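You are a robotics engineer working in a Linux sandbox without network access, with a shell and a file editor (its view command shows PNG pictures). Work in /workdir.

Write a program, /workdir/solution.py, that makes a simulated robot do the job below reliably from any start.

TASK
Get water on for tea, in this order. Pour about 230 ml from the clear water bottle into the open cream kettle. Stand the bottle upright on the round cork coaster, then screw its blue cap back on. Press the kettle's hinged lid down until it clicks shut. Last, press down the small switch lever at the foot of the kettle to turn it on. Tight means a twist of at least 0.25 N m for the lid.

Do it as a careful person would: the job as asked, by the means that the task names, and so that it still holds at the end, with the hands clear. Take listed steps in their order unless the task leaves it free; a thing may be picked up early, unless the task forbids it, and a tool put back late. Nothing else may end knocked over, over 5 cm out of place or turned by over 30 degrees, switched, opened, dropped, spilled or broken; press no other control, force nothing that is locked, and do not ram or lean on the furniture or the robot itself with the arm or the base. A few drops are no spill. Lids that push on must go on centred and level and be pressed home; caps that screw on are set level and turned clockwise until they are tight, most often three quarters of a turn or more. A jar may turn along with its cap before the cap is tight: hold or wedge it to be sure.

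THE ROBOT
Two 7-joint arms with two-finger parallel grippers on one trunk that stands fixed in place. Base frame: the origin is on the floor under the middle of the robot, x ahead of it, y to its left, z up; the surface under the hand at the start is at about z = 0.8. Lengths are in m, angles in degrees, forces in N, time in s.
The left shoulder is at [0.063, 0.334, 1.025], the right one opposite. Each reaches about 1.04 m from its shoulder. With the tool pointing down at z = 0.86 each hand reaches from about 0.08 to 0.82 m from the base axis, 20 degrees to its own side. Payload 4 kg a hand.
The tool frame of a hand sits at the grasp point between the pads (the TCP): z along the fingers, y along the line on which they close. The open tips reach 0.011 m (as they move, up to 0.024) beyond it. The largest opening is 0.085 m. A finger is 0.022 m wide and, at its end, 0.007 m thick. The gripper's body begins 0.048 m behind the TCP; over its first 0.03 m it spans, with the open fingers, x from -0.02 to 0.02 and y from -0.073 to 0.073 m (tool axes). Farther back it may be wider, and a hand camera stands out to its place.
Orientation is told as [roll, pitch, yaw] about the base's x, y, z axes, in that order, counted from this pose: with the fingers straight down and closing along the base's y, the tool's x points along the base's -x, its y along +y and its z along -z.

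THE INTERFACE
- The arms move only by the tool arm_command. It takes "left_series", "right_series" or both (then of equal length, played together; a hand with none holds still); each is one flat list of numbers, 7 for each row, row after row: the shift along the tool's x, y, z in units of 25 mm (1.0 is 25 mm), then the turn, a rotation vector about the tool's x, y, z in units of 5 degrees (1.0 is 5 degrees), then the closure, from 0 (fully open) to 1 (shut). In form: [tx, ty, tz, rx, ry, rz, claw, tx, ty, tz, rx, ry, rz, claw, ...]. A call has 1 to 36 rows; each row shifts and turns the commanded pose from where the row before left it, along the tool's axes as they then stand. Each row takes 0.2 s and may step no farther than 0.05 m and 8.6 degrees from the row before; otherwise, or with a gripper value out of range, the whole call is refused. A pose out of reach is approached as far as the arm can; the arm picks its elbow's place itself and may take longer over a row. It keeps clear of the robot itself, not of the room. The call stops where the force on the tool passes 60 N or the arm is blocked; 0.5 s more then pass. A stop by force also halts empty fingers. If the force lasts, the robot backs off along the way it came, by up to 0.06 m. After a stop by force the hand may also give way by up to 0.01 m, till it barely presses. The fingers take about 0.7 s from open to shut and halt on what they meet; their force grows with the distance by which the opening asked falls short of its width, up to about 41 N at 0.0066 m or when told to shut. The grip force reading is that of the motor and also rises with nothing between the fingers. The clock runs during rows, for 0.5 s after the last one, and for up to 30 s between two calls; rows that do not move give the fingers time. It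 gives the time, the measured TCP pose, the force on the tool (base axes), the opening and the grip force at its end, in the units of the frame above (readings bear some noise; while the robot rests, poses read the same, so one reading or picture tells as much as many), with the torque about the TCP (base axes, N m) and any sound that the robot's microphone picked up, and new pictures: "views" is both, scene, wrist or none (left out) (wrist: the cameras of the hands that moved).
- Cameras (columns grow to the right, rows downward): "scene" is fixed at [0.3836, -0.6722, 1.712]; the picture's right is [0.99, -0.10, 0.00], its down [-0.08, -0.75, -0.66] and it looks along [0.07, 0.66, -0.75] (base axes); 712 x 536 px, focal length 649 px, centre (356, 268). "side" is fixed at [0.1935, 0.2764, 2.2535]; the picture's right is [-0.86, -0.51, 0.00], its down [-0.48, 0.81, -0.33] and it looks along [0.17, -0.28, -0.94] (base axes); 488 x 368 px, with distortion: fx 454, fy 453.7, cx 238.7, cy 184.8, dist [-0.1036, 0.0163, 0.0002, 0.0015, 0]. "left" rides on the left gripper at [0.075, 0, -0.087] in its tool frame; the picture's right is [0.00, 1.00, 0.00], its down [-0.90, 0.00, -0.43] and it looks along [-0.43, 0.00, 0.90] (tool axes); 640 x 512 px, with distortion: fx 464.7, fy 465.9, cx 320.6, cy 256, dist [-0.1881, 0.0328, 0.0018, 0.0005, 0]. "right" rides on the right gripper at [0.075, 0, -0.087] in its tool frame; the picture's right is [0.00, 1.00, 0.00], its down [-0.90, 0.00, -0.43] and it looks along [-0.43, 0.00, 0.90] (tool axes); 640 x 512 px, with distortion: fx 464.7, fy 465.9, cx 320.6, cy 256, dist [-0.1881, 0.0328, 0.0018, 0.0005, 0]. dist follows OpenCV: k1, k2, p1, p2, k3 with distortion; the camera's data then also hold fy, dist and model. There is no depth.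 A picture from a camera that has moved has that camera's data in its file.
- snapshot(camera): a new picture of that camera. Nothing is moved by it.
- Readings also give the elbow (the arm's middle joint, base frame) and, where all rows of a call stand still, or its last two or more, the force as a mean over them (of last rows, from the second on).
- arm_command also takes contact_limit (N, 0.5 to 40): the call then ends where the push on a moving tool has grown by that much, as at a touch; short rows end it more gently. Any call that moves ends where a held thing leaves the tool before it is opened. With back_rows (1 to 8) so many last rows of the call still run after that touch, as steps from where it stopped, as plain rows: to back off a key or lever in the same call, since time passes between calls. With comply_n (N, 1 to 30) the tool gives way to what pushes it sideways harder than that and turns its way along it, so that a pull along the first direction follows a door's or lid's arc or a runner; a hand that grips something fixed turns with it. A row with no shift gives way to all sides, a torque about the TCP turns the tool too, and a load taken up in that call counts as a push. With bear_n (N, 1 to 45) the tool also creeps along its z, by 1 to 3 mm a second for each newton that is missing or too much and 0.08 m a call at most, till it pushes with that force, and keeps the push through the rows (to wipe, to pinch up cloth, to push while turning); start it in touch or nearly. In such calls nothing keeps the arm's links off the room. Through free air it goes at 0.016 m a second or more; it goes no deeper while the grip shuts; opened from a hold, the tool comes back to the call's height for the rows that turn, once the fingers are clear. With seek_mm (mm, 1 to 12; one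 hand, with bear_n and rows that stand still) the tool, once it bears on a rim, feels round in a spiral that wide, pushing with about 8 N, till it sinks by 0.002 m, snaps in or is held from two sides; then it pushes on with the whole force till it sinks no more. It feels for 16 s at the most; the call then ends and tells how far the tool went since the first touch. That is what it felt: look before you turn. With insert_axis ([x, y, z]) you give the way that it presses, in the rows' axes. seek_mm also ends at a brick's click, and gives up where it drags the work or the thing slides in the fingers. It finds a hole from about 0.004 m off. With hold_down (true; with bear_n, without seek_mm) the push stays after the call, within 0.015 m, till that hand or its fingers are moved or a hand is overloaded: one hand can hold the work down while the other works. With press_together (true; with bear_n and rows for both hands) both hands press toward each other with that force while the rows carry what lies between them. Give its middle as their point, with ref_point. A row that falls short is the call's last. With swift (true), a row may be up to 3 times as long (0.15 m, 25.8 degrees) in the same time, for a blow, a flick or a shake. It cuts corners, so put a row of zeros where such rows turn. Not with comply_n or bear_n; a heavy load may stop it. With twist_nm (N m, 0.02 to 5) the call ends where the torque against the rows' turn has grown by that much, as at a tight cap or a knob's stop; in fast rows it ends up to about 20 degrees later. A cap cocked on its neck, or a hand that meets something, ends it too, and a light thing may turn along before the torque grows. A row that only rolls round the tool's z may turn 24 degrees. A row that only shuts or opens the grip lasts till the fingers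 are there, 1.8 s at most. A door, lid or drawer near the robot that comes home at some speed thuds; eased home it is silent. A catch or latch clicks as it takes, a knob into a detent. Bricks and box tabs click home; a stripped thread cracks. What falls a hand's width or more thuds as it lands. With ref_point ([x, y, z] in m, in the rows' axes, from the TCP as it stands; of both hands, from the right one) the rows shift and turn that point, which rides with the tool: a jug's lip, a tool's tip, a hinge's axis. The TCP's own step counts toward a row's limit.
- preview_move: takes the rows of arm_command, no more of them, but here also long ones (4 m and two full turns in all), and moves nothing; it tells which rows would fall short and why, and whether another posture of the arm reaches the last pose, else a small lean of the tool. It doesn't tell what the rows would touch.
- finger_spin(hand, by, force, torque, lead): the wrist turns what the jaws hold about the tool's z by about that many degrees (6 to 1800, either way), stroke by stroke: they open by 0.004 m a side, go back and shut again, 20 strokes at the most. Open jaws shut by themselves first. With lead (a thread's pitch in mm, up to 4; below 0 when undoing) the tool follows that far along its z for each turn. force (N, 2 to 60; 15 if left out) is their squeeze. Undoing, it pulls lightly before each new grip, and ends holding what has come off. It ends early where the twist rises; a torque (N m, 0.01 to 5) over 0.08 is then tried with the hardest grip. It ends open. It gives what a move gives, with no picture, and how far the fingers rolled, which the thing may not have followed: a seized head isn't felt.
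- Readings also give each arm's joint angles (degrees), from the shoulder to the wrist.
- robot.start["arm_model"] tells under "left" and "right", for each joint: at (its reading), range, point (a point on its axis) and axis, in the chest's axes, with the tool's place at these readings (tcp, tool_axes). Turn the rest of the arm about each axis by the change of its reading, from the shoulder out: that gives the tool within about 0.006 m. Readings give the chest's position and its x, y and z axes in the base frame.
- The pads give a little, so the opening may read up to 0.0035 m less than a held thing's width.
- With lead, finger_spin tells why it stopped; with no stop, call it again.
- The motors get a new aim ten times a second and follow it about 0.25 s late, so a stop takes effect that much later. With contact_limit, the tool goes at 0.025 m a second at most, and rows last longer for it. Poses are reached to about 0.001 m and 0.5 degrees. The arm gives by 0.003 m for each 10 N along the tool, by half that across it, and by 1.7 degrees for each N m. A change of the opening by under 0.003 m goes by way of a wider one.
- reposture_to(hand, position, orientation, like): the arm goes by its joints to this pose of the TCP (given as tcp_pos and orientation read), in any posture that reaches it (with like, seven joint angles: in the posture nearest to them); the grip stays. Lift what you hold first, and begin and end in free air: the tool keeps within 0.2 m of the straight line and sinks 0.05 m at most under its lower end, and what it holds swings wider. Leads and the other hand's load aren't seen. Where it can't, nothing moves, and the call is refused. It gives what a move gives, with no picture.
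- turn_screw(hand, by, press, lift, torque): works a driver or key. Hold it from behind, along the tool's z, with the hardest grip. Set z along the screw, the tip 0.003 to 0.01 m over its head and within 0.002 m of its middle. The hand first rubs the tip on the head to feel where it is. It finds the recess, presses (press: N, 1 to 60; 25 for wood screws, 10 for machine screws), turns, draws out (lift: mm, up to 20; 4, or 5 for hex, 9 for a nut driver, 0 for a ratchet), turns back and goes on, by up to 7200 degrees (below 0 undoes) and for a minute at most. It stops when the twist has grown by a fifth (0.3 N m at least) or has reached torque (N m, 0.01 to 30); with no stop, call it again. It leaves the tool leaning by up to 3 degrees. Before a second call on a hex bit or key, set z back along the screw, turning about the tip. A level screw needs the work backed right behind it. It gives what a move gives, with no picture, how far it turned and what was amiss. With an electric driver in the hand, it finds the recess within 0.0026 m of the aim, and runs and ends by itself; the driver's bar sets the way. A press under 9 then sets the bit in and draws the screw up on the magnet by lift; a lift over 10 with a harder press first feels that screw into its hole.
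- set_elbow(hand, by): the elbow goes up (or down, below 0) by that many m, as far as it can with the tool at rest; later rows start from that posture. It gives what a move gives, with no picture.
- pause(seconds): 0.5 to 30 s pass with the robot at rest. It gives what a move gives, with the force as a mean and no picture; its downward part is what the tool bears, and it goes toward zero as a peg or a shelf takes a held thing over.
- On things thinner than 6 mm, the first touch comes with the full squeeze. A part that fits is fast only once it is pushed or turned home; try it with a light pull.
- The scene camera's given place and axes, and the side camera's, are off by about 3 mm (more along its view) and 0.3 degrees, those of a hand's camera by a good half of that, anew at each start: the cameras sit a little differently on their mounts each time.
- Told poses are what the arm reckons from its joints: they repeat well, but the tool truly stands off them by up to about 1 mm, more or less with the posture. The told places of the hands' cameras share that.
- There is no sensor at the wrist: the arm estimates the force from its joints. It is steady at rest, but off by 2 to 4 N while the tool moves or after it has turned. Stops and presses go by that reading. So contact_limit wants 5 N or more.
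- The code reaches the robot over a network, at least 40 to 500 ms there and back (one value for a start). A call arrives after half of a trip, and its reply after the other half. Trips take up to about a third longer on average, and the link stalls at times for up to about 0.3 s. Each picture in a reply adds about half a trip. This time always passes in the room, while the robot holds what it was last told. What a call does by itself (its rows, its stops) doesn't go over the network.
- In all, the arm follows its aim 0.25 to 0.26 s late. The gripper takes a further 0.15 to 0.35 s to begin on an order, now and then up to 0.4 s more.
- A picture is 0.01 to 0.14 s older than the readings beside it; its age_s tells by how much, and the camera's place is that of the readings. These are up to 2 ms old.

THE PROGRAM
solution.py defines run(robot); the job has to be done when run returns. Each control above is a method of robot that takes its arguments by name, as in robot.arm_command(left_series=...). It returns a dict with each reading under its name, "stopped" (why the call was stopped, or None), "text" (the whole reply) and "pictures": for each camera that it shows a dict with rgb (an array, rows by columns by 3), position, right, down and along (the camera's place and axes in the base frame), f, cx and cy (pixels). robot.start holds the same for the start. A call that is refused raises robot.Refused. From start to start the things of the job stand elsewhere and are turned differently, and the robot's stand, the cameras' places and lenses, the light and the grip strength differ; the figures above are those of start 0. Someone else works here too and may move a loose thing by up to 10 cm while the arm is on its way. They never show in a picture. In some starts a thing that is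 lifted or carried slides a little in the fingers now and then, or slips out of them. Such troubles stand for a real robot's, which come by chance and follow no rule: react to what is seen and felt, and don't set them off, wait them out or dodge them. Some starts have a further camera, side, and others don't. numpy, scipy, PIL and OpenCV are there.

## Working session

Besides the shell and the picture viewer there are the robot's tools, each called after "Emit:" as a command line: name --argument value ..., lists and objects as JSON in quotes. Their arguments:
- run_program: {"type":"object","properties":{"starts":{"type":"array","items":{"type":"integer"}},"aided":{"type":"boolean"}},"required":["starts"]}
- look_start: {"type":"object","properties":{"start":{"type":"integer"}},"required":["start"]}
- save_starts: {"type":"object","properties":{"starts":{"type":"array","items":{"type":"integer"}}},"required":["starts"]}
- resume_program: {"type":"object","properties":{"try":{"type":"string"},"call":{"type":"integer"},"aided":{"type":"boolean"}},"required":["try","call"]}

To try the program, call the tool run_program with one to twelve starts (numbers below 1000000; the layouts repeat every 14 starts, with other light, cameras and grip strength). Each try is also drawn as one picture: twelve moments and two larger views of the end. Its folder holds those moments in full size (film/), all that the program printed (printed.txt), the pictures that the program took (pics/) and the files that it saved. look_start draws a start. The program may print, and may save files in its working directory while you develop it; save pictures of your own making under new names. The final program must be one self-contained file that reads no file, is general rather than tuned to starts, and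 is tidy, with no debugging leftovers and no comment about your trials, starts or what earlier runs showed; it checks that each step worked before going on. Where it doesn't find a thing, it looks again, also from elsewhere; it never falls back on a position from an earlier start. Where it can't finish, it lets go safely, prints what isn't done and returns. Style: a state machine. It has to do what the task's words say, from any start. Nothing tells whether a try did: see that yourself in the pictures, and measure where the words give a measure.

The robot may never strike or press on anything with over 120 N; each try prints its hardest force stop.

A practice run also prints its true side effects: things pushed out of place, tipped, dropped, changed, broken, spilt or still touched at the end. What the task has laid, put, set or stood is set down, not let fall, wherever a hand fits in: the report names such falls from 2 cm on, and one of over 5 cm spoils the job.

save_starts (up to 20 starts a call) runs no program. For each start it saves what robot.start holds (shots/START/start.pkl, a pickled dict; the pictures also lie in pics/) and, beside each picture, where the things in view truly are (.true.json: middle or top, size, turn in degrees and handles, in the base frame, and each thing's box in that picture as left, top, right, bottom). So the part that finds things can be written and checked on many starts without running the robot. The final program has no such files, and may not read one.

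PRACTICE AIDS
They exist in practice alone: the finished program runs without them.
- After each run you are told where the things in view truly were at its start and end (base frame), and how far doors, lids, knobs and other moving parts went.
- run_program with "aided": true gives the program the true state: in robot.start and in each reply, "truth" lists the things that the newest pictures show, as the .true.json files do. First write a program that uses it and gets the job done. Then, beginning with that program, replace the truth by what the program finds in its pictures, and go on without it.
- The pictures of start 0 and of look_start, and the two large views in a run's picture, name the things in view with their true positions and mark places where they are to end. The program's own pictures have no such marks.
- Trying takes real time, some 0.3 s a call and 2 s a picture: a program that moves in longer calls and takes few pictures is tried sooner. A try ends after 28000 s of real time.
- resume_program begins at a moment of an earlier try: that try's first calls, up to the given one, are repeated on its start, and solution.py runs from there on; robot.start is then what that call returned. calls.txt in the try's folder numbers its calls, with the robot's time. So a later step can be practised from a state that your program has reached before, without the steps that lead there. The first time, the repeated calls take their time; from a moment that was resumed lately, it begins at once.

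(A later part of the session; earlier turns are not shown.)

```bash
cd /workdir && cat dev/src/f_job.py
```

```text
# ---------------------------------------------------------------- the job

SHUT, OPEN, CAP_OPEN = 1.0, 0.0, 0.42
FINGERTIP, FINGERTIP_EDGE = np.array([0.0, 0.0, 0.024]), np.array([-0.011, 0.0, 0.024])
BOTTLE_DIP, PRESS_DIP, CAPPING_HEADING, CARRY_Z = 30, 62, 90, 1.13
GRIP_FRAME = aim(0, BOTTLE_DIP).T   # in the tool frame: z along the held bottle, x away from the hand
BOTTLE_IN_HAND = np.vstack([hand_spheres(0.06),
                            [(*GRIP_FRAME @ (z * UP), 0.033) for z in np.arange(-0.11, 0.03, 0.02)]])
CAREFULLY = {"step": 0.02, "swing": 4.0}
FEELING = {"step": 0.015, "swing": 4.0, "contact_limit": 12}
ATTEMPTS = 4


class State(Enum):
    START = "start"
    SURVEY = "survey"
    TAKE_BOTTLE = "take_bottle"
    POUR = "pour"
    STAND_BOTTLE = "stand_bottle"
    TAKE_CAP = "take_cap"
    SET_CAP = "set_cap"
    SCREW_CAP = "screw_cap"
    SHUT_LID = "shut_lid"
    SWITCH_ON = "switch_on"
    RECOVER = "recover"
    GIVE_UP = "give_up"


STEPS = {State.POUR: "pour the water",
         State.STAND_BOTTLE: "stand the bottle on the coaster",
         State.SCREW_CAP: "screw the cap on",
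         State.SHUT_LID: "shut the lid",
         State.SWITCH_ON: "switch the kettle on"}


class Job:
    """The states of the job. Each does one step, checks it and returns the next state."""

    def __init__(self, robot):
        self.robot = robot
        self.left, self.right = Hand(robot, "left"), Hand(robot, "right")
        self.done, self.setbacks = set(), Counter()
        self.clutter = self.bottle = self.cap = self.coaster = None
        self.kettle = self.kettle_heading = self.lid_is_open = None
        self.full_ml = self.slant = self.grip_width = self.ring_when_gripped = self.lean = self.slid = None
        self.cap_in_hand = self.cap_heading = None
        self.cap_is_in_thread = False

    def run(self, state=State.START):
        while state:
            try:
                state = getattr(self, state.value)()
            except (Setback, self.robot.Refused) as setback:
                print(f"{state.value}: {setback}")
                self.setbacks[state] += 1
                state = State.RECOVER if self.setbacks[state] < ATTEMPTS else State.GIVE_UP

    def next_state(self, *finished):
        self.done.update(finished)
        step = next((step for step in STEPS if step not in self.done), None)
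        if step in (State.POUR, State.STAND_BOTTLE) and not self.holds_bottle():
            return State.TAKE_BOTTLE
        return State.TAKE_CAP if step is State.SCREW_CAP else step

    # ---- shared means

    def ranked(self, ways, spheres, preferred):
        """The keys of the passable ways: by their room, and with like room, by nearness to the preferred key."""
        room = {key: self.clutter.clearance(way, spheres) for key, way in ways.items()}
        return sorted((key for key in ways if room[key] > -0.01),
                      key=lambda key: (-min(room[key] // 0.004, 3), abs(key - preferred)))

    def set_out(self, hand, ways, opening, preferred, sequel=lambda key: []):
        """Takes an empty hand to the start of the best of these ways, and tells which that is."""
        keys = self.ranked(ways, hand_spheres(opening), preferred)[:8]
        for least in (0.3, -0.5):
            for key in keys:
                if hand.set_out(ways[key] + sequel(key), least):
                    return key
        raise Setback(f"the {hand.side} hand has no way there")

    def carrying_way(self, ways, preferred):
        """The key of the best of these ways for the held bottle."""
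        hand = self.right
        keys = self.ranked(ways, BOTTLE_IN_HAND, preferred)[:4]
        require(keys, "there is no room for the bottle")
        return max(keys, key=lambda key: min(hand.arm.ease(hand.joints, [hand.pose, *ways[key]]), 0.3))

    def holds_bottle(self):
        return self.right.closure == SHUT and self.right.opening > 0.015

    def bottle_has_slipped(self):
        """The bottle narrows above the grip, so the fingers close as it slides down."""
        return self.right.opening < self.grip_width - 0.0035

    def holds_cap(self):
        return self.left.closure == SHUT and self.left.opening > 0.008

    # ---- survey

    def start(self):
        self.left.go_home(withdraw=False)
        self.right.go_home(withdraw=False)
        return State.SURVEY

    def sweep(self, hand, first_y):
        """A row of views of the table; after each survey that failed, from other places."""
        other = self.setbacks[State.SURVEY]
        views = []
        for i in range(5):
            place = [0.35 + 0.05 * (i % 2), first_y - (0.1 * i + 0.025 * other) * hand.outward, 1.34 - 0.015 * other]
            hand.move(camera_pose(place, -5 * (i + 1) * hand.outward, 64.5 - 7 * (i % 2)))
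            views.append(hand.look())
        hand.move(hand.home)
        return views

    def survey(self):
        sweeps = [self.sweep(self.right, -0.36), self.sweep(self.left, 0.44)]
        views = sweeps[0] + sweeps[1]
        self.clutter = Clutter(map_clutter(sweeps))
        self.kettle, self.kettle_heading, self.lid_is_open = find_kettle(views, TABLE_MIDDLE, TABLE_REACH)
        require(self.lid_is_open or State.POUR in self.done, "the kettle is not open")
        if State.SCREW_CAP not in self.done:
            self.cap = spot(cap_shape, views, 0, 0.004, 1, 0.67, "the cap")
            self.bottle = spot(ring_shape, views, RING_HEIGHT + COASTER_HEIGHT / 2, 0.003, 2, 0.27, "the bottle")
            if self.coaster is None or apart(self.bottle, self.coaster) > COASTER_RADIUS + BOTTLE_RADIUS / 2:
                self.coaster = spot(coaster_shape, views, 0, 0.006, 1, 0.45, "the coaster")
            self.bottle[2] += COASTER_HEIGHT * (apart(self.bottle, self.coaster) < COASTER_RADIUS)
            if apart(self.bottle, self.coaster) > ON_COASTER + 0.008:
                self.done.discard(State.STAND_BOTTLE)
            self.clutter.remove(self.bottle, BOTTLE_RADIUS + 0.016, BOTTLE_HEIGHT + 0.02)
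            self.clutter.remove(self.cap, CAP_RADIUS + 0.012, 0.05)
        return self.next_state()

    # ---- the bottle

    def close_on_bottle(self, eye, dip, offset, headings, preferred, sequel=lambda heading: []):
        """The right hand comes up to the bottle and grips it, guided by the camera of the hand given as its eye.

        Returns that camera's views, each in the frame of the bottle's foot.
        """
        hand = self.right
        aside = np.zeros(3) if eye is hand else np.array([0, -0.22, 0])

        def near(heading, back):
            axes = aim(heading, BOTTLE_DIP)
            return self.bottle + GRIP_HEIGHT * UP - back * axes[:, 2], axes

        def gripping(heading):
            return near(heading, 0)[0] + turn(UP, heading) @ offset, aim(heading, dip)

        def way(heading):
            start, axes = near(heading, 0.15)
            return [(on_lane(start) + aside, axes), (start + 0.1 * UP, axes), (start, axes), gripping(heading)]

        hand.grip(OPEN)
        heading = self.set_out(hand, {heading: way(heading) for heading in headings}, 0.085, preferred, sequel)
        hand.move(*way(heading)[1:3])
        views = []
        for back in (0.07, 0.02, None):
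            view = eye.look()
            seen = find_bottle(view, self.bottle, 0.03)
            require(apart(seen, self.bottle) < 0.02, "the bottle is no longer where it was")
            self.bottle = seen
            views.append(view.in_frame(seen, np.eye(3)))
            hand.move(near(heading, back) if back else gripping(heading), within=0.002, **FEELING)
        self.grip_width, self.lean, self.slid = hand.grip(SHUT), 0.0, 0.0
        require(0.052 < self.grip_width < 0.068, "the fingers did not close on the bottle")
        return views

    def in_grip(self, view):
        return view.in_frame(self.right.place, self.right.axes @ GRIP_FRAME)

    def look_at_held_bottle(self):
        """Notes how far the bottle has turned and slid in the fingers. Gives the view, and the ring in the grip."""
        require(not self.bottle_has_slipped(), "the bottle has slipped")
        view = self.right.look()
        lean, height = ring = find_held_ring(self.in_grip(view))
        change = ring - self.ring_when_gripped
        self.lean, self.slid = np.where(np.abs(change) > (5, 0.005), change * (1, -1), 0)
        return view, turn([0, 1, 0], lean) @ (height * UP)

    def holding(self, foot, heading):
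        """The pose of the right hand that has the held bottle upright with its foot there."""
        return foot + (GRIP_HEIGHT + self.slid) * UP, aim(heading, BOTTLE_DIP - self.lean)

    def take_bottle(self):
        hand = self.right
        self.lean = self.slid = 0.0

        def lifting(heading):
            return [self.holding(self.bottle + height * UP - back * level(heading), heading)
                    for height, back in ((0.015, 0.003), (0.15, 0.015), (CARRY_Z - TABLE_Z - GRIP_HEIGHT, 0.12))]

        def sequel(heading):
            way = lifting(heading) + ([] if State.POUR in self.done else self.pouring(-25, 0, 45, 90, 45, 0))
            return way + self.way_to(self.coaster, 50, way[-1][0])

        views = self.close_on_bottle(hand, BOTTLE_DIP, np.zeros(3), range(-20, 65, 5), 15, sequel)
        if self.full_ml is None:
            surface = find(water_shape, views[:2], (LABEL_TOP + 0.03) * UP, (0, 0, 0.03), 0.001, 0.3, "the water")
            self.full_ml = volume_below(surface[2])
        self.ring_when_gripped = find_held_ring(self.in_grip(hand.look()))
        way = lifting(heading_of(hand.axes[:, 2]))
        hand.move(way[0], step=0.005)
        require(not self.bottle_has_slipped(), "the bottle did not come along")
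        hand.move(*way[1:], **CAREFULLY)
        self.look_at_held_bottle()
        return self.next_state()

    def pouring(self, slant, *tilts):
        """Poses that tilt the bottle toward the kettle, at a slant to its spout, the mouth over it once water runs.

        At first the camera faces the kettle. Then the fingers lie along the tilt's axis, so that the bottle's
        weight cannot turn it between the pads.
        """
        heading, poses = self.kettle_heading - 180 + slant, []
        for tilt in tilts:
            place, axes = self.holding(-BOTTLE_HEIGHT * UP, heading + np.interp(tilt, [0, 45], [75, 90]))
            back = np.interp(tilt, [0, 45, 65], [0.17, 0.06, 0.018])
            height = KETTLE_HEIGHT + np.interp(tilt, [0, 45, 70, 88], [0.2, 0.165, 0.12, 0.1])
            tipped = turn(level(heading + 90), tilt)
            poses.append((self.kettle - back * level(heading) + height * UP + tipped @ place, tipped @ axes))
        return poses

    def tip_back(self):
        """Rights a tilted bottle along the way by which it was tilted."""
        hand = self.right
        tilt = math.degrees(math.asin(min(abs(hand.axes[2, 1]), 1)))
        if tilt > 3:
            hand.move(*self.pouring(self.slant, *(less for less in (70, 65, 45, 20, 0) if less < tilt)), **CAREFULLY)

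    def pour(self):
        """Tilts the bottle to where just the rest stays in it, so that pouring once more adds nothing."""
        hand, rest = self.right, self.full_ml - POUR_ML
        ways = {slant: self.pouring(slant, 0, 20, 45, 65, 80, 92) for slant in range(-35, 0, 10)}
        self.slant = self.carrying_way(ways, -25)
        hand.move(ways[self.slant][0], **CAREFULLY)
        view, _ = self.look_at_held_bottle()
        find(kettle_rim, [view], self.kettle, (0.012, 0.012, 0), 0.003, 0.35, "the kettle's rim",
             turn(UP, self.kettle_heading))
        tilt = tilt_that_keeps(rest)
        hand.move(*self.pouring(self.slant, 20, 45, 55, 65), step=0.02, swing=3.5)
        hand.move(*self.pouring(self.slant, *np.linspace(65, tilt, 6)[1:]), step=0.02, swing=0.6, within=0.002)
        hand.wait(16)
        self.tip_back()
        hand.wait(1)
        view, ring = self.look_at_held_bottle()
        expected = (height_of(rest) - GRIP_HEIGHT - self.slid) * UP
        surface = find(water_shape, [self.in_grip(view)], expected, (0.03, 0.004, 0.02), 0.001, 0.48, "the low water")
        self.lean = math.degrees(math.atan2(*(ring - surface)[[0, 2]]))
        return self.next_state(State.POUR)

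    def way_to(self, foot, heading, start):
        """The way of the held bottle from a place at carrying height to stand with its foot there."""
        place, axes = self.holding(foot + COASTER_HEIGHT * UP, heading)
        corner = np.array([min(place[0], LANE_X + 0.06), start[1], CARRY_Z])
        return [(corner, aim(heading / 2, BOTTLE_DIP)), (np.array([*place[:2], CARRY_Z]), axes), (place, axes)]

    def set_bottle_down(self):
        """Feels for the support from a height that allows for the bottle having slid down in the fingers."""
        hand = self.right
        allowance = np.interp(self.grip_width - hand.opening, [0, 0.015, 0.03], [0.025, 0.06, 0.085])
        place, axes = self.holding(self.bottle, heading_of(hand.axes[:, 2]))
        if hand.place[2] > place[2] + allowance + 0.005:
            hand.move((place + allowance * UP, axes), step=0.012, swing=3, within=0.002)
        for _ in range(4):
            before = hand.place[2]
            require(hand.touch((min(place[2] - before, 0) - 0.03) * UP, 6), "the bottle did not touch down")
            if hand.place[2] > before - 0.002:
                break
        self.let_go_of_bottle()

    def let_go_of_bottle(self):
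        self.right.grip(OPEN)
        self.right.shift(-0.08 * aim(heading_of(self.right.axes[:, 2]), BOTTLE_DIP)[:, 2])

    def coaster_stays(self):
        seen = find(coaster_shape, [self.left.look()], self.coaster, (0.13, 0.13, 0), 0.006, 0.4, "the coaster")
        shift, self.coaster = apart(seen, self.coaster), seen
        return shift < 0.01

    def bring_over_coaster(self):
        """Carries the bottle to just above the coaster, or tells that the coaster has been moved meanwhile."""
        hand = self.right
        ways = {heading: self.way_to(self.coaster, heading, hand.place) for heading in range(20, 80, 10)}
        heading = self.carrying_way(ways, 50)
        hand.move(*ways[heading][:2], **CAREFULLY)
        if not self.coaster_stays():
            return False
        if self.bottle_has_slipped():
            return True
        hand.move(self.holding(self.coaster + 0.07 * UP, heading), step=0.012)
        if self.coaster_stays():
            return True
        hand.move(ways[heading][1], **CAREFULLY)
        return False

    def stand_bottle(self):
        hand, eye = self.right, self.left
        require(eye.set_out([looking_at(self.coaster + 0.05 * UP, -50, 50, 0.48)]), "the coaster cannot be watched")
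        self.coaster_stays()
        require(any(self.bring_over_coaster() for _ in range(ATTEMPTS)), "the coaster does not stay put")
        self.bottle = self.coaster + COASTER_HEIGHT * UP
        self.set_bottle_down()
        self.bottle = find_bottle(eye.look(), self.bottle, 0.05)
        require(self.coaster_stays() and apart(self.bottle, self.coaster) < ON_COASTER, "the bottle is off the coaster")
        hand.go_home()
        eye.go_home()
        return self.next_state(State.STAND_BOTTLE)

    # ---- the cap

    def take_cap(self):
        hand = self.left
        rim = level(np.arange(0, 360, 10))
        self.clutter.add(np.vstack([self.bottle + BOTTLE_RADIUS * rim + 0.15 * UP,
                                    self.bottle + RING_RADIUS * rim + BOTTLE_HEIGHT * UP]))

        def at(heading, height):
            return self.cap + height * UP, aim(heading, 90)

        def way(heading):
            front = np.array([LANE_X, self.cap[1], UNDER_SHELF_Z + 0.03])
            return [(front, aim(heading / 2, 90)), at(heading, UNDER_SHELF_Z - TABLE_Z), at(heading, CAP_GRIP_HEIGHT)]

        def sequel(heading):
            return [at(heading, UNDER_SHELF_Z - TABLE_Z), *self.way_of_cap(heading)]

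        hand.grip(CAP_OPEN)
        heading = self.set_out(hand, {heading: way(heading) for heading in range(-190, 130, 10)}, 0.05, -120, sequel)
        self.clutter.remove(self.bottle, BOTTLE_RADIUS + 0.002, BOTTLE_HEIGHT + 0.02)
        hand.move(way(heading)[1])
        for height in (0.13, 0.06, CAP_GRIP_HEIGHT, None):
            seen = find(cap_shape, [hand.look()], self.cap, (0.03, 0.03, 0), 0.004, 0.6, "the cap")
            require(apart(seen, self.cap) < 0.012, "the cap is no longer where it was")
            self.cap = seen
            if height or not hand.is_at(at(heading, CAP_GRIP_HEIGHT), 0.002):
                hand.move(at(heading, height or CAP_GRIP_HEIGHT), within=0.0015, **FEELING)
        require(0.027 < hand.grip(SHUT) < 0.036, "the fingers did not close on the cap")
        self.cap_in_hand, self.cap_heading = hand.in_tool(self.cap), heading
        hand.move(at(heading, CAP_GRIP_HEIGHT + 0.012), step=0.005)
        hand.move(at(heading, UNDER_SHELF_Z - TABLE_Z), step=0.025)
        self.look_at_held_cap()
        return State.SET_CAP

    def look_at_held_cap(self):
        hand = self.left
        require(self.holds_cap(), "the cap has left the fingers")
        view = hand.look()
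        cap = find(cap_shape, [view], hand.in_room(self.cap_in_hand), (0.012, 0.012, 0), 0.002, 0.55, "the held cap")
        self.cap_in_hand = hand.in_tool(cap)
        return view

    def way_of_cap(self, heading):
        """From above the cap's place, with the left hand at that heading, to above the bottle."""
        start, end = (np.array([*place[:2], UNDER_SHELF_Z]) for place in (self.cap, self.bottle))
        return [((start + end) / 2, aim((heading + CAPPING_HEADING) / 2, 90)),
                (end - 0.02 * level(CAPPING_HEADING), aim(CAPPING_HEADING, 90))]

    def set_cap(self):
        """The right hand holds the bottle, drawn back by what its grip pushed it; the left sets the cap on the neck."""
        hand, holder, axes = self.left, self.right, aim(CAPPING_HEADING, 90)
        hand.move(*self.way_of_cap(self.cap_heading), step=0.025)
        self.close_on_bottle(hand, 18, np.array([-0.005, 0, -0.007]), range(30, 75, 5), 50)
        pushed = find_bottle(hand.look(), self.bottle, 0.015) - self.bottle
        holder.move((holder.place - pushed * GRIP_HEIGHT / RING_HEIGHT, holder.axes), within=0.001)
        self.bottle = find_bottle(self.look_at_held_cap(), self.bottle, 0.015)
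        lip = self.bottle + BOTTLE_HEIGHT * UP
        hand.move((lip + 0.012 * UP - axes @ self.cap_in_hand, axes), step=0.01, within=0.001)
        require(hand.touch(-0.028 * UP, 5), "the cap did not touch the neck")
        if hand.in_room(self.cap_in_hand)[2] > lip[2] - 0.0035:
            hand.hold_still(4, bear_n=8, seek_mm=5)
        require(self.holds_cap(), "the cap has left the fingers")
        return State.SCREW_CAP

    def screw_cap(self):
        hand, turned, is_tight = self.left, 0, False
        self.cap_is_in_thread = True
        while not is_tight and turned < 1000:
            reply = hand.order("finger_spin", hand="left", by=360, force=20, torque=CAP_TORQUE, lead=CAP_LEAD)
            is_tight = "torque" in (reply["stopped"] or "")
            require(is_tight or not reply["stopped"], f"the turning was stopped: {reply['stopped']}")
            turned += abs(reply["fingers rolled"]) if is_tight else 360
        require(is_tight, "the cap does not get tight")
        require(turned > 170, "the cap is cocked")
        self.cap_is_in_thread = False
        self.done.add(State.SCREW_CAP)
        hand.grip(CAP_OPEN)
        hand.shift((UNDER_SHELF_Z - hand.place[2]) * UP)
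        self.let_go_of_bottle()
        if not is_capped(self.right.look(), self.bottle):
            self.done.remove(State.SCREW_CAP)
            raise Setback("the cap is not on the bottle")
        hand.go_home()
        self.right.go_home()
        return self.next_state()

    # ---- the kettle

    def of_kettle(self, point):
        return self.kettle + turn(UP, self.kettle_heading) @ point

    def look_at_kettle(self):
        hand, views = self.right, []
        hand.grip(OPEN)
        for heading in (25, -5):
            hand.move(looking_at(self.kettle + 0.1 * UP, heading, 62, 0.45))
            views.append(hand.look())
        self.kettle, self.kettle_heading, self.lid_is_open = find_kettle(views, self.kettle, (0.12, 0.12, 0))

    def shut_lid(self):
        """The shut fingers push the lid over from behind, then press on its knob."""
        hand = self.right
        self.look_at_kettle()

        def behind_lid(slant, angle, gap):
            axes = aim(self.kettle_heading + slant, PRESS_DIP)
            return self.of_kettle(LID_HINGE + turn([0, -1, 0], angle) @ [0.107, 0, gap]) - axes @ FINGERTIP, axes

        def way(slant):
            start, axes = behind_lid(slant, LID_OPEN, 0.045)
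            return [(on_lane(start), axes), (np.array([*start[:2], LANE_Z - 0.02]), axes), (start, axes)]

        def push(slant):
            return [behind_lid(slant, angle, 0.012 if angle > 30 else 0.02) for angle in (LID_OPEN, 70, 55, 40, 25, 12)]

        hand.grip(SHUT)
        clicks = hand.clicks
        slant = self.set_out(hand, {slant: way(slant) for slant in (-20, -40, -60)}, 0, -40, push)
        hand.move(*way(slant)[1:])
        hand.move(*push(slant), step=0.008, swing=3)
        for force in (10, 20):
            hand.move((self.of_kettle(LID_KNOB + 0.012 * UP) - hand.axes @ FINGERTIP_EDGE, hand.axes), step=0.01)
            require(hand.touch(-0.025 * UP, force), "the lid's knob was not felt")
            if hand.clicks > clicks:
                break
        hand.shift(0.04 * UP)
        require(hand.clicks > clicks or not self.lid_is_open, "the lid did not click")
        hand.go_home()
        self.look_at_kettle()
        require(not self.lid_is_open, "the lid is still open")
        return self.next_state(State.SHUT_LID)

    def switch_on(self):
        hand = self.right
        paddle = self.of_kettle(SWITCH_RADIUS * level(SWITCH_HEADING) + SWITCH_HEIGHT * UP)
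        axes = aim(self.kettle_heading + SWITCH_HEADING - 155, PRESS_DIP)

        def above(height):
            return paddle + height * UP - axes @ FINGERTIP_EDGE, axes

        watch = (above(0.27)[0] - 0.03 * level(heading_of(axes[:, 2])), axes)
        hand.grip(SHUT)
        require(hand.set_out([(np.array([*watch[0][:2], 1.15]), axes), watch, above(0)]), "the switch is out of reach")
        hand.move(watch)
        if not is_lit(hand.look(), paddle):
            hand.move(above(0.05), above(0.008), step=0.02, within=0.002)
            hand.touch(-0.02 * UP, 8)
            hand.move(above(0.05), watch)
            require(is_lit(hand.look(), paddle), "the switch's lamp is not lit")
        self.done.add(State.SWITCH_ON)
        hand.go_home()
        return self.next_state()

    # ---- setbacks

    def unscrew_cap(self):
        hand = self.left
        self.cap_is_in_thread = False
        hand.order("finger_spin", hand="left", by=-540, force=20, torque=2 * CAP_TORQUE, lead=-CAP_LEAD)
        hand.grip(SHUT)
        if hand.touch(0.015 * UP, 10):
            hand.grip(CAP_OPEN)

    def put_bottle_back(self):
        hand = self.right
        self.tip_back()
        if apart(hand.place, self.bottle) > 0.03:
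            hand.shift(max(CARRY_Z - hand.place[2], 0) * UP)
            ways = {heading: self.way_to(self.bottle, heading, hand.place) for heading in range(-20, 80, 10)}
            hand.move(*ways[self.carrying_way(ways, 15)][:2], **CAREFULLY)
        self.set_bottle_down()

    def put_cap_back(self):
        hand, axes = self.left, aim(self.cap_heading, 90)
        above = np.array([*self.cap[:2], UNDER_SHELF_Z])
        way = [(on_lane(above), axes), (np.array([*on_lane(above)[:2], UNDER_SHELF_Z + 0.02]), axes), (above, axes),
               (self.cap + (CAP_GRIP_HEIGHT + 0.015) * UP, axes)]
        require(hand.set_out(way), "the left hand has no way back")
        hand.move(*way[1:])
        hand.touch(-0.02 * UP, 6)
        hand.grip(CAP_OPEN)

    def clear_hands(self):
        """Sets down whatever is held and takes both hands home, empty."""
        if self.cap_is_in_thread:
            self.unscrew_cap()
        self.left.go_home()
        if self.holds_bottle():
            self.put_bottle_back()
        self.right.go_home()
        if self.holds_cap():
            self.put_cap_back()
            self.left.go_home()
        for hand in (self.left, self.right):
            hand.grip(OPEN)

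    def recover(self):
        self.clear_hands()
        return State.SURVEY

    def give_up(self):
        try:
            self.clear_hands()
        except (Setback, self.robot.Refused) as setback:
            print(f"The hands could not be cleared: {setback}")
        print("Not done:", "; ".join(words for step, words in STEPS.items() if step not in self.done) or "nothing")
        return None


def run(robot):
    Job(robot).run()
```

```bash
cd /workdir && cat dev/src/a_geometry.py dev/src/b_view.py dev/src/e_hand.py
```

```text
"""Get water on for tea: pour, stand the bottle on its coaster, cap it, shut the kettle, switch it on.

run() steps through the states of Job. The things are found in the pictures of the two hand cameras
by their known shapes and colours; whatever else stands on the table is mapped by stereo and avoided.
Lengths are in m, angles in degrees, volumes in ml.
"""
import contextlib
import copy
import math
from collections import Counter
from enum import Enum
from functools import cached_property

import cv2
import numpy as np
from scipy.spatial import cKDTree
from scipy.spatial.transform import Rotation

# ---------------------------------------------------------------- the things

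POUR_ML = 230
CAP_TORQUE, CAP_LEAD = 0.5, 2.7   # N m, and mm a turn

TABLE_Z = 0.8
TABLE_MIDDLE, TABLE_REACH = np.array([0.61, 0.075, TABLE_Z]), (0.35, 0.6, 0)
LANE_X, LANE_Z = 0.42, 1.22   # the hands cross the room here, above the things and in front of the wall shelf
UNDER_SHELF_Z = 1.08          # the highest that a hand pointing down may be beyond the lane
ELBOW_MIN_Y = -0.56           # keeps the right elbow off the side wall
MAST = (-0.09, 0.0)           # the robot's own, between its arms
HOME_POSTURE = (0, -27, 0, 113, 0, 44, 0)

BOTTLE_RADIUS, BOTTLE_HEIGHT, GRIP_HEIGHT = 0.032, 0.213, 0.135
BOTTLE_INSIDE = ([0.0015, 0.008, 0.133, 0.14, 0.192, 0.213], [0.025, 0.0305, 0.0305, 0.0295, 0.0115, 0.011])
RING_RADIUS, RING_HEIGHT, LABEL_TOP = 0.0156, 0.201, 0.12
CAP_RADIUS, CAP_HEIGHT, CAP_GRIP_HEIGHT, CAP_SEAT_HEIGHT = 0.0153, 0.012, 0.026, 0.204
COASTER_RADIUS, COASTER_HEIGHT, ON_COASTER = 0.05, 0.006, 0.014

# The kettle's frame: on the table under its axis, x toward the spout, z up.
KETTLE_HEIGHT = 0.21
LID_HINGE, LID_OPEN = np.array([-0.064, 0.0, 0.215]), 82
LID_KNOB = np.array([0.011, 0.0, 0.243])
SWITCH_HEADING, SWITCH_RADIUS, SWITCH_HEIGHT = 120, 0.116, 0.042


class Setback(Exception):
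    """A step did not come out as it should."""


def require(condition, complaint):
    if not condition:
        raise Setback(complaint)


# ---------------------------------------------------------------- geometry

UP = np.array([0.0, 0.0, 1.0])
FINGERS_DOWN = np.diag([-1.0, 1.0, -1.0])
CAMERA_MOUNT = np.array([0.075, 0.0, -0.087])
CAMERA_PITCH = 25.5


def turn(axis, degrees):
    return Rotation.from_rotvec(np.radians(degrees) * np.asarray(axis, float)).as_matrix()


def turn_between(axes, other):
    """The rotation vector, in degrees and in the first frame, that leads to the second."""
    return Rotation.from_matrix(axes.T @ other).as_rotvec(degrees=True)


def level(heading):
    """The level unit vector (or vectors) of a heading; 0 is ahead, 90 is to the left."""
    angle = np.radians(heading)
    return np.stack([np.cos(angle), np.sin(angle), np.zeros_like(angle)], axis=-1)


def heading_of(vector):
    return math.degrees(math.atan2(vector[1], vector[0]))


def aim(heading, dip):
    """Tool axes with the fingers pointing along a heading, dipped below level, and the camera on top."""
    sin, cos = math.sin(math.radians(dip)), math.cos(math.radians(dip))
    along, top = cos * level(heading) - sin * UP, sin * level(heading) + cos * UP
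    return np.column_stack([top, np.cross(along, top), along])


def camera_pose(place, heading, dip):
    """The tool pose that puts the hand's camera at a place, looking along a heading and dip."""
    axes = aim(heading, dip - CAMERA_PITCH)
    return np.asarray(place, float) - axes @ CAMERA_MOUNT, axes


def looking_at(target, heading, dip, distance):
    return camera_pose(target - distance * aim(heading, dip)[:, 2], heading, dip)


def along(poses, step, swing):
    """The straight ways from pose to pose, as poses at most a step and a swing apart."""
    way = [poses[0]]
    for start, end in zip(poses, poses[1:]):
        shift, rotation = end[0] - start[0], turn_between(start[1], end[1])
        count = max(1, math.ceil(max(np.linalg.norm(shift) / step, np.linalg.norm(rotation) / swing)))
        way += [(start[0] + share * shift, start[1] @ turn(rotation, share))
                for share in np.arange(1, count + 1) / count]
    return way


def on_lane(place):
    return np.array([min(place[0], LANE_X), place[1], LANE_Z])


def apart(place, other):
    """The level distance between two places."""
    return math.hypot(place[0] - other[0], place[1] - other[1])


def hand_spheres(opening):
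    """Spheres (x, y, z, radius) in the tool frame that cover a hand with that finger opening."""
    reach = np.interp(opening, [0.03, 0.06, 0.085], [0.024, 0.02, 0.011])
    knuckle = np.interp(opening, [0.03, 0.085], [0.052, 0.06])
    pad = opening / 2 + 0.005
    spheres = [(0, 0, z, 0.04) for z in (-0.09, -0.12, -0.15)]
    spheres += [(0, 0, z, 0.048) for z in np.arange(-0.18, -0.36, -0.03)]
    spheres += [(-0.037, 0, -0.1, 0.022), (0.08, 0, -0.1, 0.021)]
    for side in (-1, 1):
        spheres += [(x, side * pad, reach - z, 0.007) for x in (-0.005, 0.005) for z in (0.006, 0.018, 0.03)]
        spheres += [(0, side * (pad + 0.008), reach - 0.042, 0.016), (0, side * knuckle, -0.055, 0.017),
                    (0, side * knuckle, -0.075, 0.017), (0.055, side * 0.026, -0.148, 0.022)]
    return np.array(spheres)


# ---------------------------------------------------------------- water

SLICE = 0.0002
SLICE_HEIGHTS = np.arange(BOTTLE_INSIDE[0][0], BOTTLE_HEIGHT, SLICE)
SLICE_RADII = np.interp(SLICE_HEIGHTS, *BOTTLE_INSIDE)
SLICE_VOLUMES = np.cumsum(1e6 * SLICE * math.pi * SLICE_RADII ** 2)
LIP_HEAD = 0.0018   # how far the water stands over the lip when its flow has died down


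def volume_below(height):
    """The water in the upright bottle when it stands that high."""
    return float(np.interp(height, SLICE_HEIGHTS, SLICE_VOLUMES))


def height_of(volume):
    return float(np.interp(volume, SLICE_VOLUMES, SLICE_HEIGHTS))


def tilt_that_keeps(volume):
    """The tilt at which the bottle has all but stopped running with that much left in it."""
    tilts = np.arange(100.0, 55.0, -0.25)
    angles = np.radians(tilts)[:, None]
    depth = (LIP_HEAD + (BOTTLE_HEIGHT - SLICE_HEIGHTS) * np.cos(angles)) / np.sin(angles)
    chord = np.clip((SLICE_RADII[-1] - depth) / SLICE_RADII, -1, 1)
    kept = 1e6 * SLICE * (SLICE_RADII ** 2 * (np.arccos(chord) - chord * np.sqrt(1 - chord ** 2))).sum(axis=1)
    return float(np.interp(volume, kept, tilts))


# ---------------------------------------------------------------- pictures

class View:
    """A picture of a hand's camera, with the means to look up points of the room in it."""

    def __init__(self, picture, opening):
        self.rgb = np.asarray(picture["rgb"], np.float32)
        self.origin = np.array(picture["position"], float)
        self.axes = Rotation.from_matrix(np.column_stack([picture[k] for k in ("right", "down", "along")])).as_matrix()
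        self.focal = np.array([picture["f"], picture.get("fy", picture["f"])], float)
        self.centre = np.array([picture["cx"], picture["cy"]], float)
        self.dist = np.array(picture.get("dist", [0] * 5), float)
        self.free = self._not_fingers(opening)

    def _not_fingers(self, opening):
        tool_to_camera = np.array([[0, 1, 0], [-1, 0, 0], [0, 0, 1]]) @ turn([0, 1, 0], CAMERA_PITCH)
        free = np.ones(self.rgb.shape[:2], np.float32)
        for *centre, radius in hand_spheres(opening):
            local = tool_to_camera @ (centre - CAMERA_MOUNT)
            if centre[2] > -0.06:
                column, row = self._pixels(local)
                cv2.circle(free, (int(column), int(row)), int(1.2 * self.focal[0] * radius / local[2]), 0, -1)
        return free

    def _pixels(self, local):
        x, y = (local[..., i] / np.maximum(local[..., 2], 1e-6) for i in (0, 1))
        k1, k2, p1, p2, k3 = self.dist
        r2 = np.minimum(x * x + y * y, 1.5)
        gain = 1 + r2 * (k1 + r2 * (k2 + r2 * k3))
        bent = np.stack([x * gain + 2 * p1 * x * y + p2 * (r2 + 2 * x * x),
                         y * gain + 2 * p2 * x * y + p1 * (r2 + 2 * y * y)], axis=-1)
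        return np.clip(bent * self.focal + self.centre, -1e4, 1e4)

    def in_frame(self, origin, axes):
        """The same picture for points told in another frame."""
        view = copy.copy(self)
        view.origin, view.axes = axes.T @ (self.origin - origin), axes.T @ self.axes
        return view

    def project(self, points):
        return self._pixels((np.asarray(points) - self.origin) @ self.axes)

    def sample(self, channel, points):
        """A channel's values where the points are seen; NaN outside the picture or behind the fingers."""
        pixels = self.project(points).astype(np.float32)
        grid = pixels.reshape(len(pixels), -1, 2)
        values = cv2.remap(channel, grid, None, cv2.INTER_LINEAR)
        seen = cv2.remap(self.free, grid, None, cv2.INTER_LINEAR) > 0.99
        return np.where(seen, values, np.nan).reshape(pixels.shape[:-1])

    @cached_property
    def logs(self):
        return np.log(cv2.GaussianBlur(self.rgb, (0, 0), 0.7) + 8)

    @cached_property
    def light(self):
        return self.logs.mean(axis=2)

    @cached_property
    def blue(self):
        return self.logs[..., 2] - (self.logs[..., 0] + self.logs[..., 1]) / 2

    @cached_property
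    def cork(self):
        return cv2.GaussianBlur(self.light / 2 - self.blue, (0, 0), 1.0)

    @cached_property
    def soft(self):
        return cv2.GaussianBlur(self.light, (0, 0), 0.8)

    @cached_property
    def cool(self):
        return cv2.GaussianBlur(self.logs[..., 2] - self.logs[..., 0], (0, 0), 0.8)


# ---------------------------------------------------------------- the arms

class Arm:
    """An arm's joints, to foresee its postures: it follows the rows with the least joint motion."""

    def __init__(self, start, side):
        model, chest = start["arm_model"][side], np.array(start["chest position"])
        self.at, self.range = np.array(model["at"]), np.array(model["range"])
        self.points, self.directions = np.array(model["point"]) + chest, np.array(model["axis"])
        self.tcp, self.tool = np.array(model["tcp"]) + chest, np.array(model["tool_axes"]).T

    def step(self, joints, pose):
        """Steps the joints toward a pose. Also gives the elbow's place and the miss before that step."""
        axes, shift, points, directions = np.eye(3), np.zeros(3), [], []
        turns = Rotation.from_rotvec(self.directions * (joints - self.at)[:, None], degrees=True).as_matrix()
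        for point, direction, rotation in zip(self.points, self.directions, turns):
            points.append(axes @ point + shift)
            directions.append(axes @ direction)
            shift, axes = shift + axes @ (point - rotation @ point), axes @ rotation
        tcp = axes @ self.tcp + shift
        miss = np.r_[pose[0] - tcp, 0.3 * Rotation.from_matrix(pose[1] @ (axes @ self.tool).T).as_rotvec()]
        effect = np.hstack([np.cross(directions, tcp - np.array(points)), 0.3 * np.array(directions)])
        change = np.degrees(effect @ np.linalg.solve(effect.T @ effect + 1e-5 * np.eye(6), miss))
        return joints + change / max(1, np.abs(change).max() / 15), points[3], np.linalg.norm(miss)

    def ease(self, joints, poses):
        """1 if the arm follows the poses off its joints' ends, its elbow bent, high and clear; below 0 if hardly."""
        ease = 1.0
        for pose in along(poses, 0.02, 4):
            joints, elbow, miss = self.step(self.step(joints, pose)[0], pose)
            spare = min((joints - self.range[:, 0]).min(), (self.range[:, 1] - joints).min())
            ease = min(ease, spare / 10, (joints[3] - 15) / 20, 2 - miss / 0.015, (elbow[2] - 1.05) / 0.2,
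                       (elbow[1] - ELBOW_MIN_Y) / 0.08, (apart(elbow, MAST) - 0.15) / 0.05)
            if ease < -1:
                break
        return ease

    def postures(self, pose):
        """Postures for a pose, with the elbow leaning either way and the wrist bent either way."""
        heading = heading_of(pose[0] - 0.31 * pose[1][:, 2] - self.points[1])
        for lean in (0, -30, 30, -60, 60):
            joints = np.array([heading + lean, 25, lean, 100, 0, 45, 0])
            for _ in range(25):
                joints = self.step(joints, pose)[0]
            for posture in (joints, joints * [1, 1, 1, 1, 1, -1, 1] + [0, 0, 0, 0, 180, 0, 180]):
                yield (posture + 180) % 360 - 180


class Hand:
    """One arm, moved through poses: pairs of the TCP's place and the tool's axes in the base frame."""

    def __init__(self, robot, side):
        self.robot, self.side, self.arm = robot, side, Arm(robot.start, side)
        self.outward = 1 if side == "left" else -1
        self.home = (np.array([LANE_X, 0.09 + 0.45 * self.outward, LANE_Z]), aim(15 + 15 * self.outward, 40))
        self.closure, self.clicks = 0.0, 0
        self.note(robot.start)

    def note(self, reply):
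        self.place = np.array(reply[f"{self.side}_tcp_pos"], float)
        orientation = Rotation.from_euler("xyz", reply[f"{self.side}_orientation"], degrees=True)
        self.axes = orientation.as_matrix() @ FINGERS_DOWN
        self.joints = np.array(reply[f"{self.side}_joint angles"], float)
        self.opening, self.clock = reply[f"{self.side}_gripper_width"], reply["clock"]
        self.clicks += any("heard" in line and "click" in line for line in reply.get("text", "").splitlines())
        return reply

    def order(self, control, **arguments):
        """Calls a control and notes the readings. After a refusal they are read anew, as the arm may have moved."""
        try:
            return self.note(getattr(self.robot, control)(**arguments))
        except self.robot.Refused:
            self.note(self.robot.pause(seconds=0.5))
            raise

    @property
    def pose(self):
        return self.place, self.axes

    def in_tool(self, point):
        return self.axes.T @ (point - self.place)

    def in_room(self, point):
        return self.place + self.axes @ point

    def is_at(self, pose, tolerance):
        return (np.linalg.norm(pose[0] - self.place) < tolerance
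                and np.linalg.norm(turn_between(self.axes, pose[1])) < 400 * tolerance)

    def _series(self, poses, step, swing):
        way, rows = along([self.pose, *poses], step, swing), []
        for last, pose in zip(way, way[1:]):
            rows += [*(last[1].T @ (pose[0] - last[0]) / 0.025), *(turn_between(last[1], pose[1]) / 5), self.closure]
        return [float(value) for value in rows]

    def _play(self, series, **limits):
        """Plays rows and tells why they were stopped, if they were."""
        for first in range(0, len(series), 36 * 7):
            part = {f"{self.side}_series": series[first:first + 36 * 7]}
            stopped = self.order("arm_command", **part, **limits)["stopped"]
            if stopped:
                return stopped
        return None

    def move(self, *poses, step=0.035, swing=7.0, within=0.006, **limits):
        """Goes through the poses in free air and makes sure of the last one."""
        for _ in range(3):
            stopped = self._play(self._series(poses, step, swing), **limits)
            require(not stopped, f"the {self.side} hand was stopped: {stopped}")
            if self.is_at(poses[-1], within):
                return
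            require(self.is_at(poses[-1], 0.02), f"the {self.side} hand fell short of its aim")
            poses = poses[-1:]
        require(self.is_at(poses[-1], 0.008), f"the {self.side} hand fell short of its aim")

    def shift(self, by, step=0.015):
        self.move((self.place + by, self.axes), step=step)

    def touch(self, shift, force):
        """Shifts slowly till the push has grown by that force, and tells whether it did."""
        return bool(self._play(self._series([(self.place + shift, self.axes)], 0.002, 1), contact_limit=force))

    def hold_still(self, rows, **limits):
        return self._play(([0.0] * 6 + [self.closure]) * rows, **limits)

    def grip(self, closure):
        self.closure = closure
        self.hold_still(1)
        return self.opening

    def wait(self, seconds):
        end = self.clock + seconds
        while self.clock < end - 0.5:
            self.order("pause", seconds=min(end - self.clock, 2))

    def look(self):
        return View(self.robot.snapshot(camera=self.side)["pictures"][self.side], self.opening)

    def take_posture(self, pose, joints):
        orientation = Rotation.from_matrix(pose[1] @ FINGERS_DOWN).as_euler("xyz", degrees=True)
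        self.order("reposture_to", hand=self.side, position=pose[0].tolist(), orientation=orientation.tolist(),
                   like=[float(angle) for angle in joints])
        require(self.is_at(pose, 0.02), f"the {self.side} arm did not take its posture")

    def set_out(self, way, least=-0.5):
        """Goes along the lane to a way's first pose, in a posture that follows that way with that ease, if any does."""
        present = self.arm.ease(self.joints, [self.pose, *way])
        if present < 0.7:
            postures = [(self.arm.ease(joints, way), joints) for joints in self.arm.postures(way[0])]
            for ease, joints in sorted(postures, key=lambda entry: -entry[0]):
                if ease > max(present + 0.1, least):
                    with contextlib.suppress(self.robot.Refused):
                        self.take_posture(way[0], joints)
                        return True
        if present > least:
            self.move(way[0])
        return present > least

    def withdraw(self):
        """Backs and rises out of whatever is near and comes forward to the lane."""
        place, axes = self.pose
        points_down = axes[2, 2] < -0.8
        back = place if points_down or place[2] > 1.02 else place - 0.12 * axes[:, 2]
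        above = np.array([*back[:2], max(back[2], UNDER_SHELF_Z if points_down else 1.16)])
        front = np.array([*on_lane(above)[:2], above[2]])
        self.move(*((stop, axes) for stop in (back, above, front, on_lane(above))))

    def go_home(self, withdraw=True):
        """Leaves the long way to the arm's own planner, from farther along the lane if it finds none."""
        if withdraw and not self.is_at(self.home, 0.02):
            self.withdraw()
        for _ in range(4):
            with contextlib.suppress(self.robot.Refused):
                return self.take_posture(self.home, HOME_POSTURE)
            self.shift(np.clip(self.home[0] - self.place, -0.1, 0.1), step=0.03)
            self.order("set_elbow", hand=self.side, by=0.2)
        raise Setback(f"the {self.side} arm has no way home")
```

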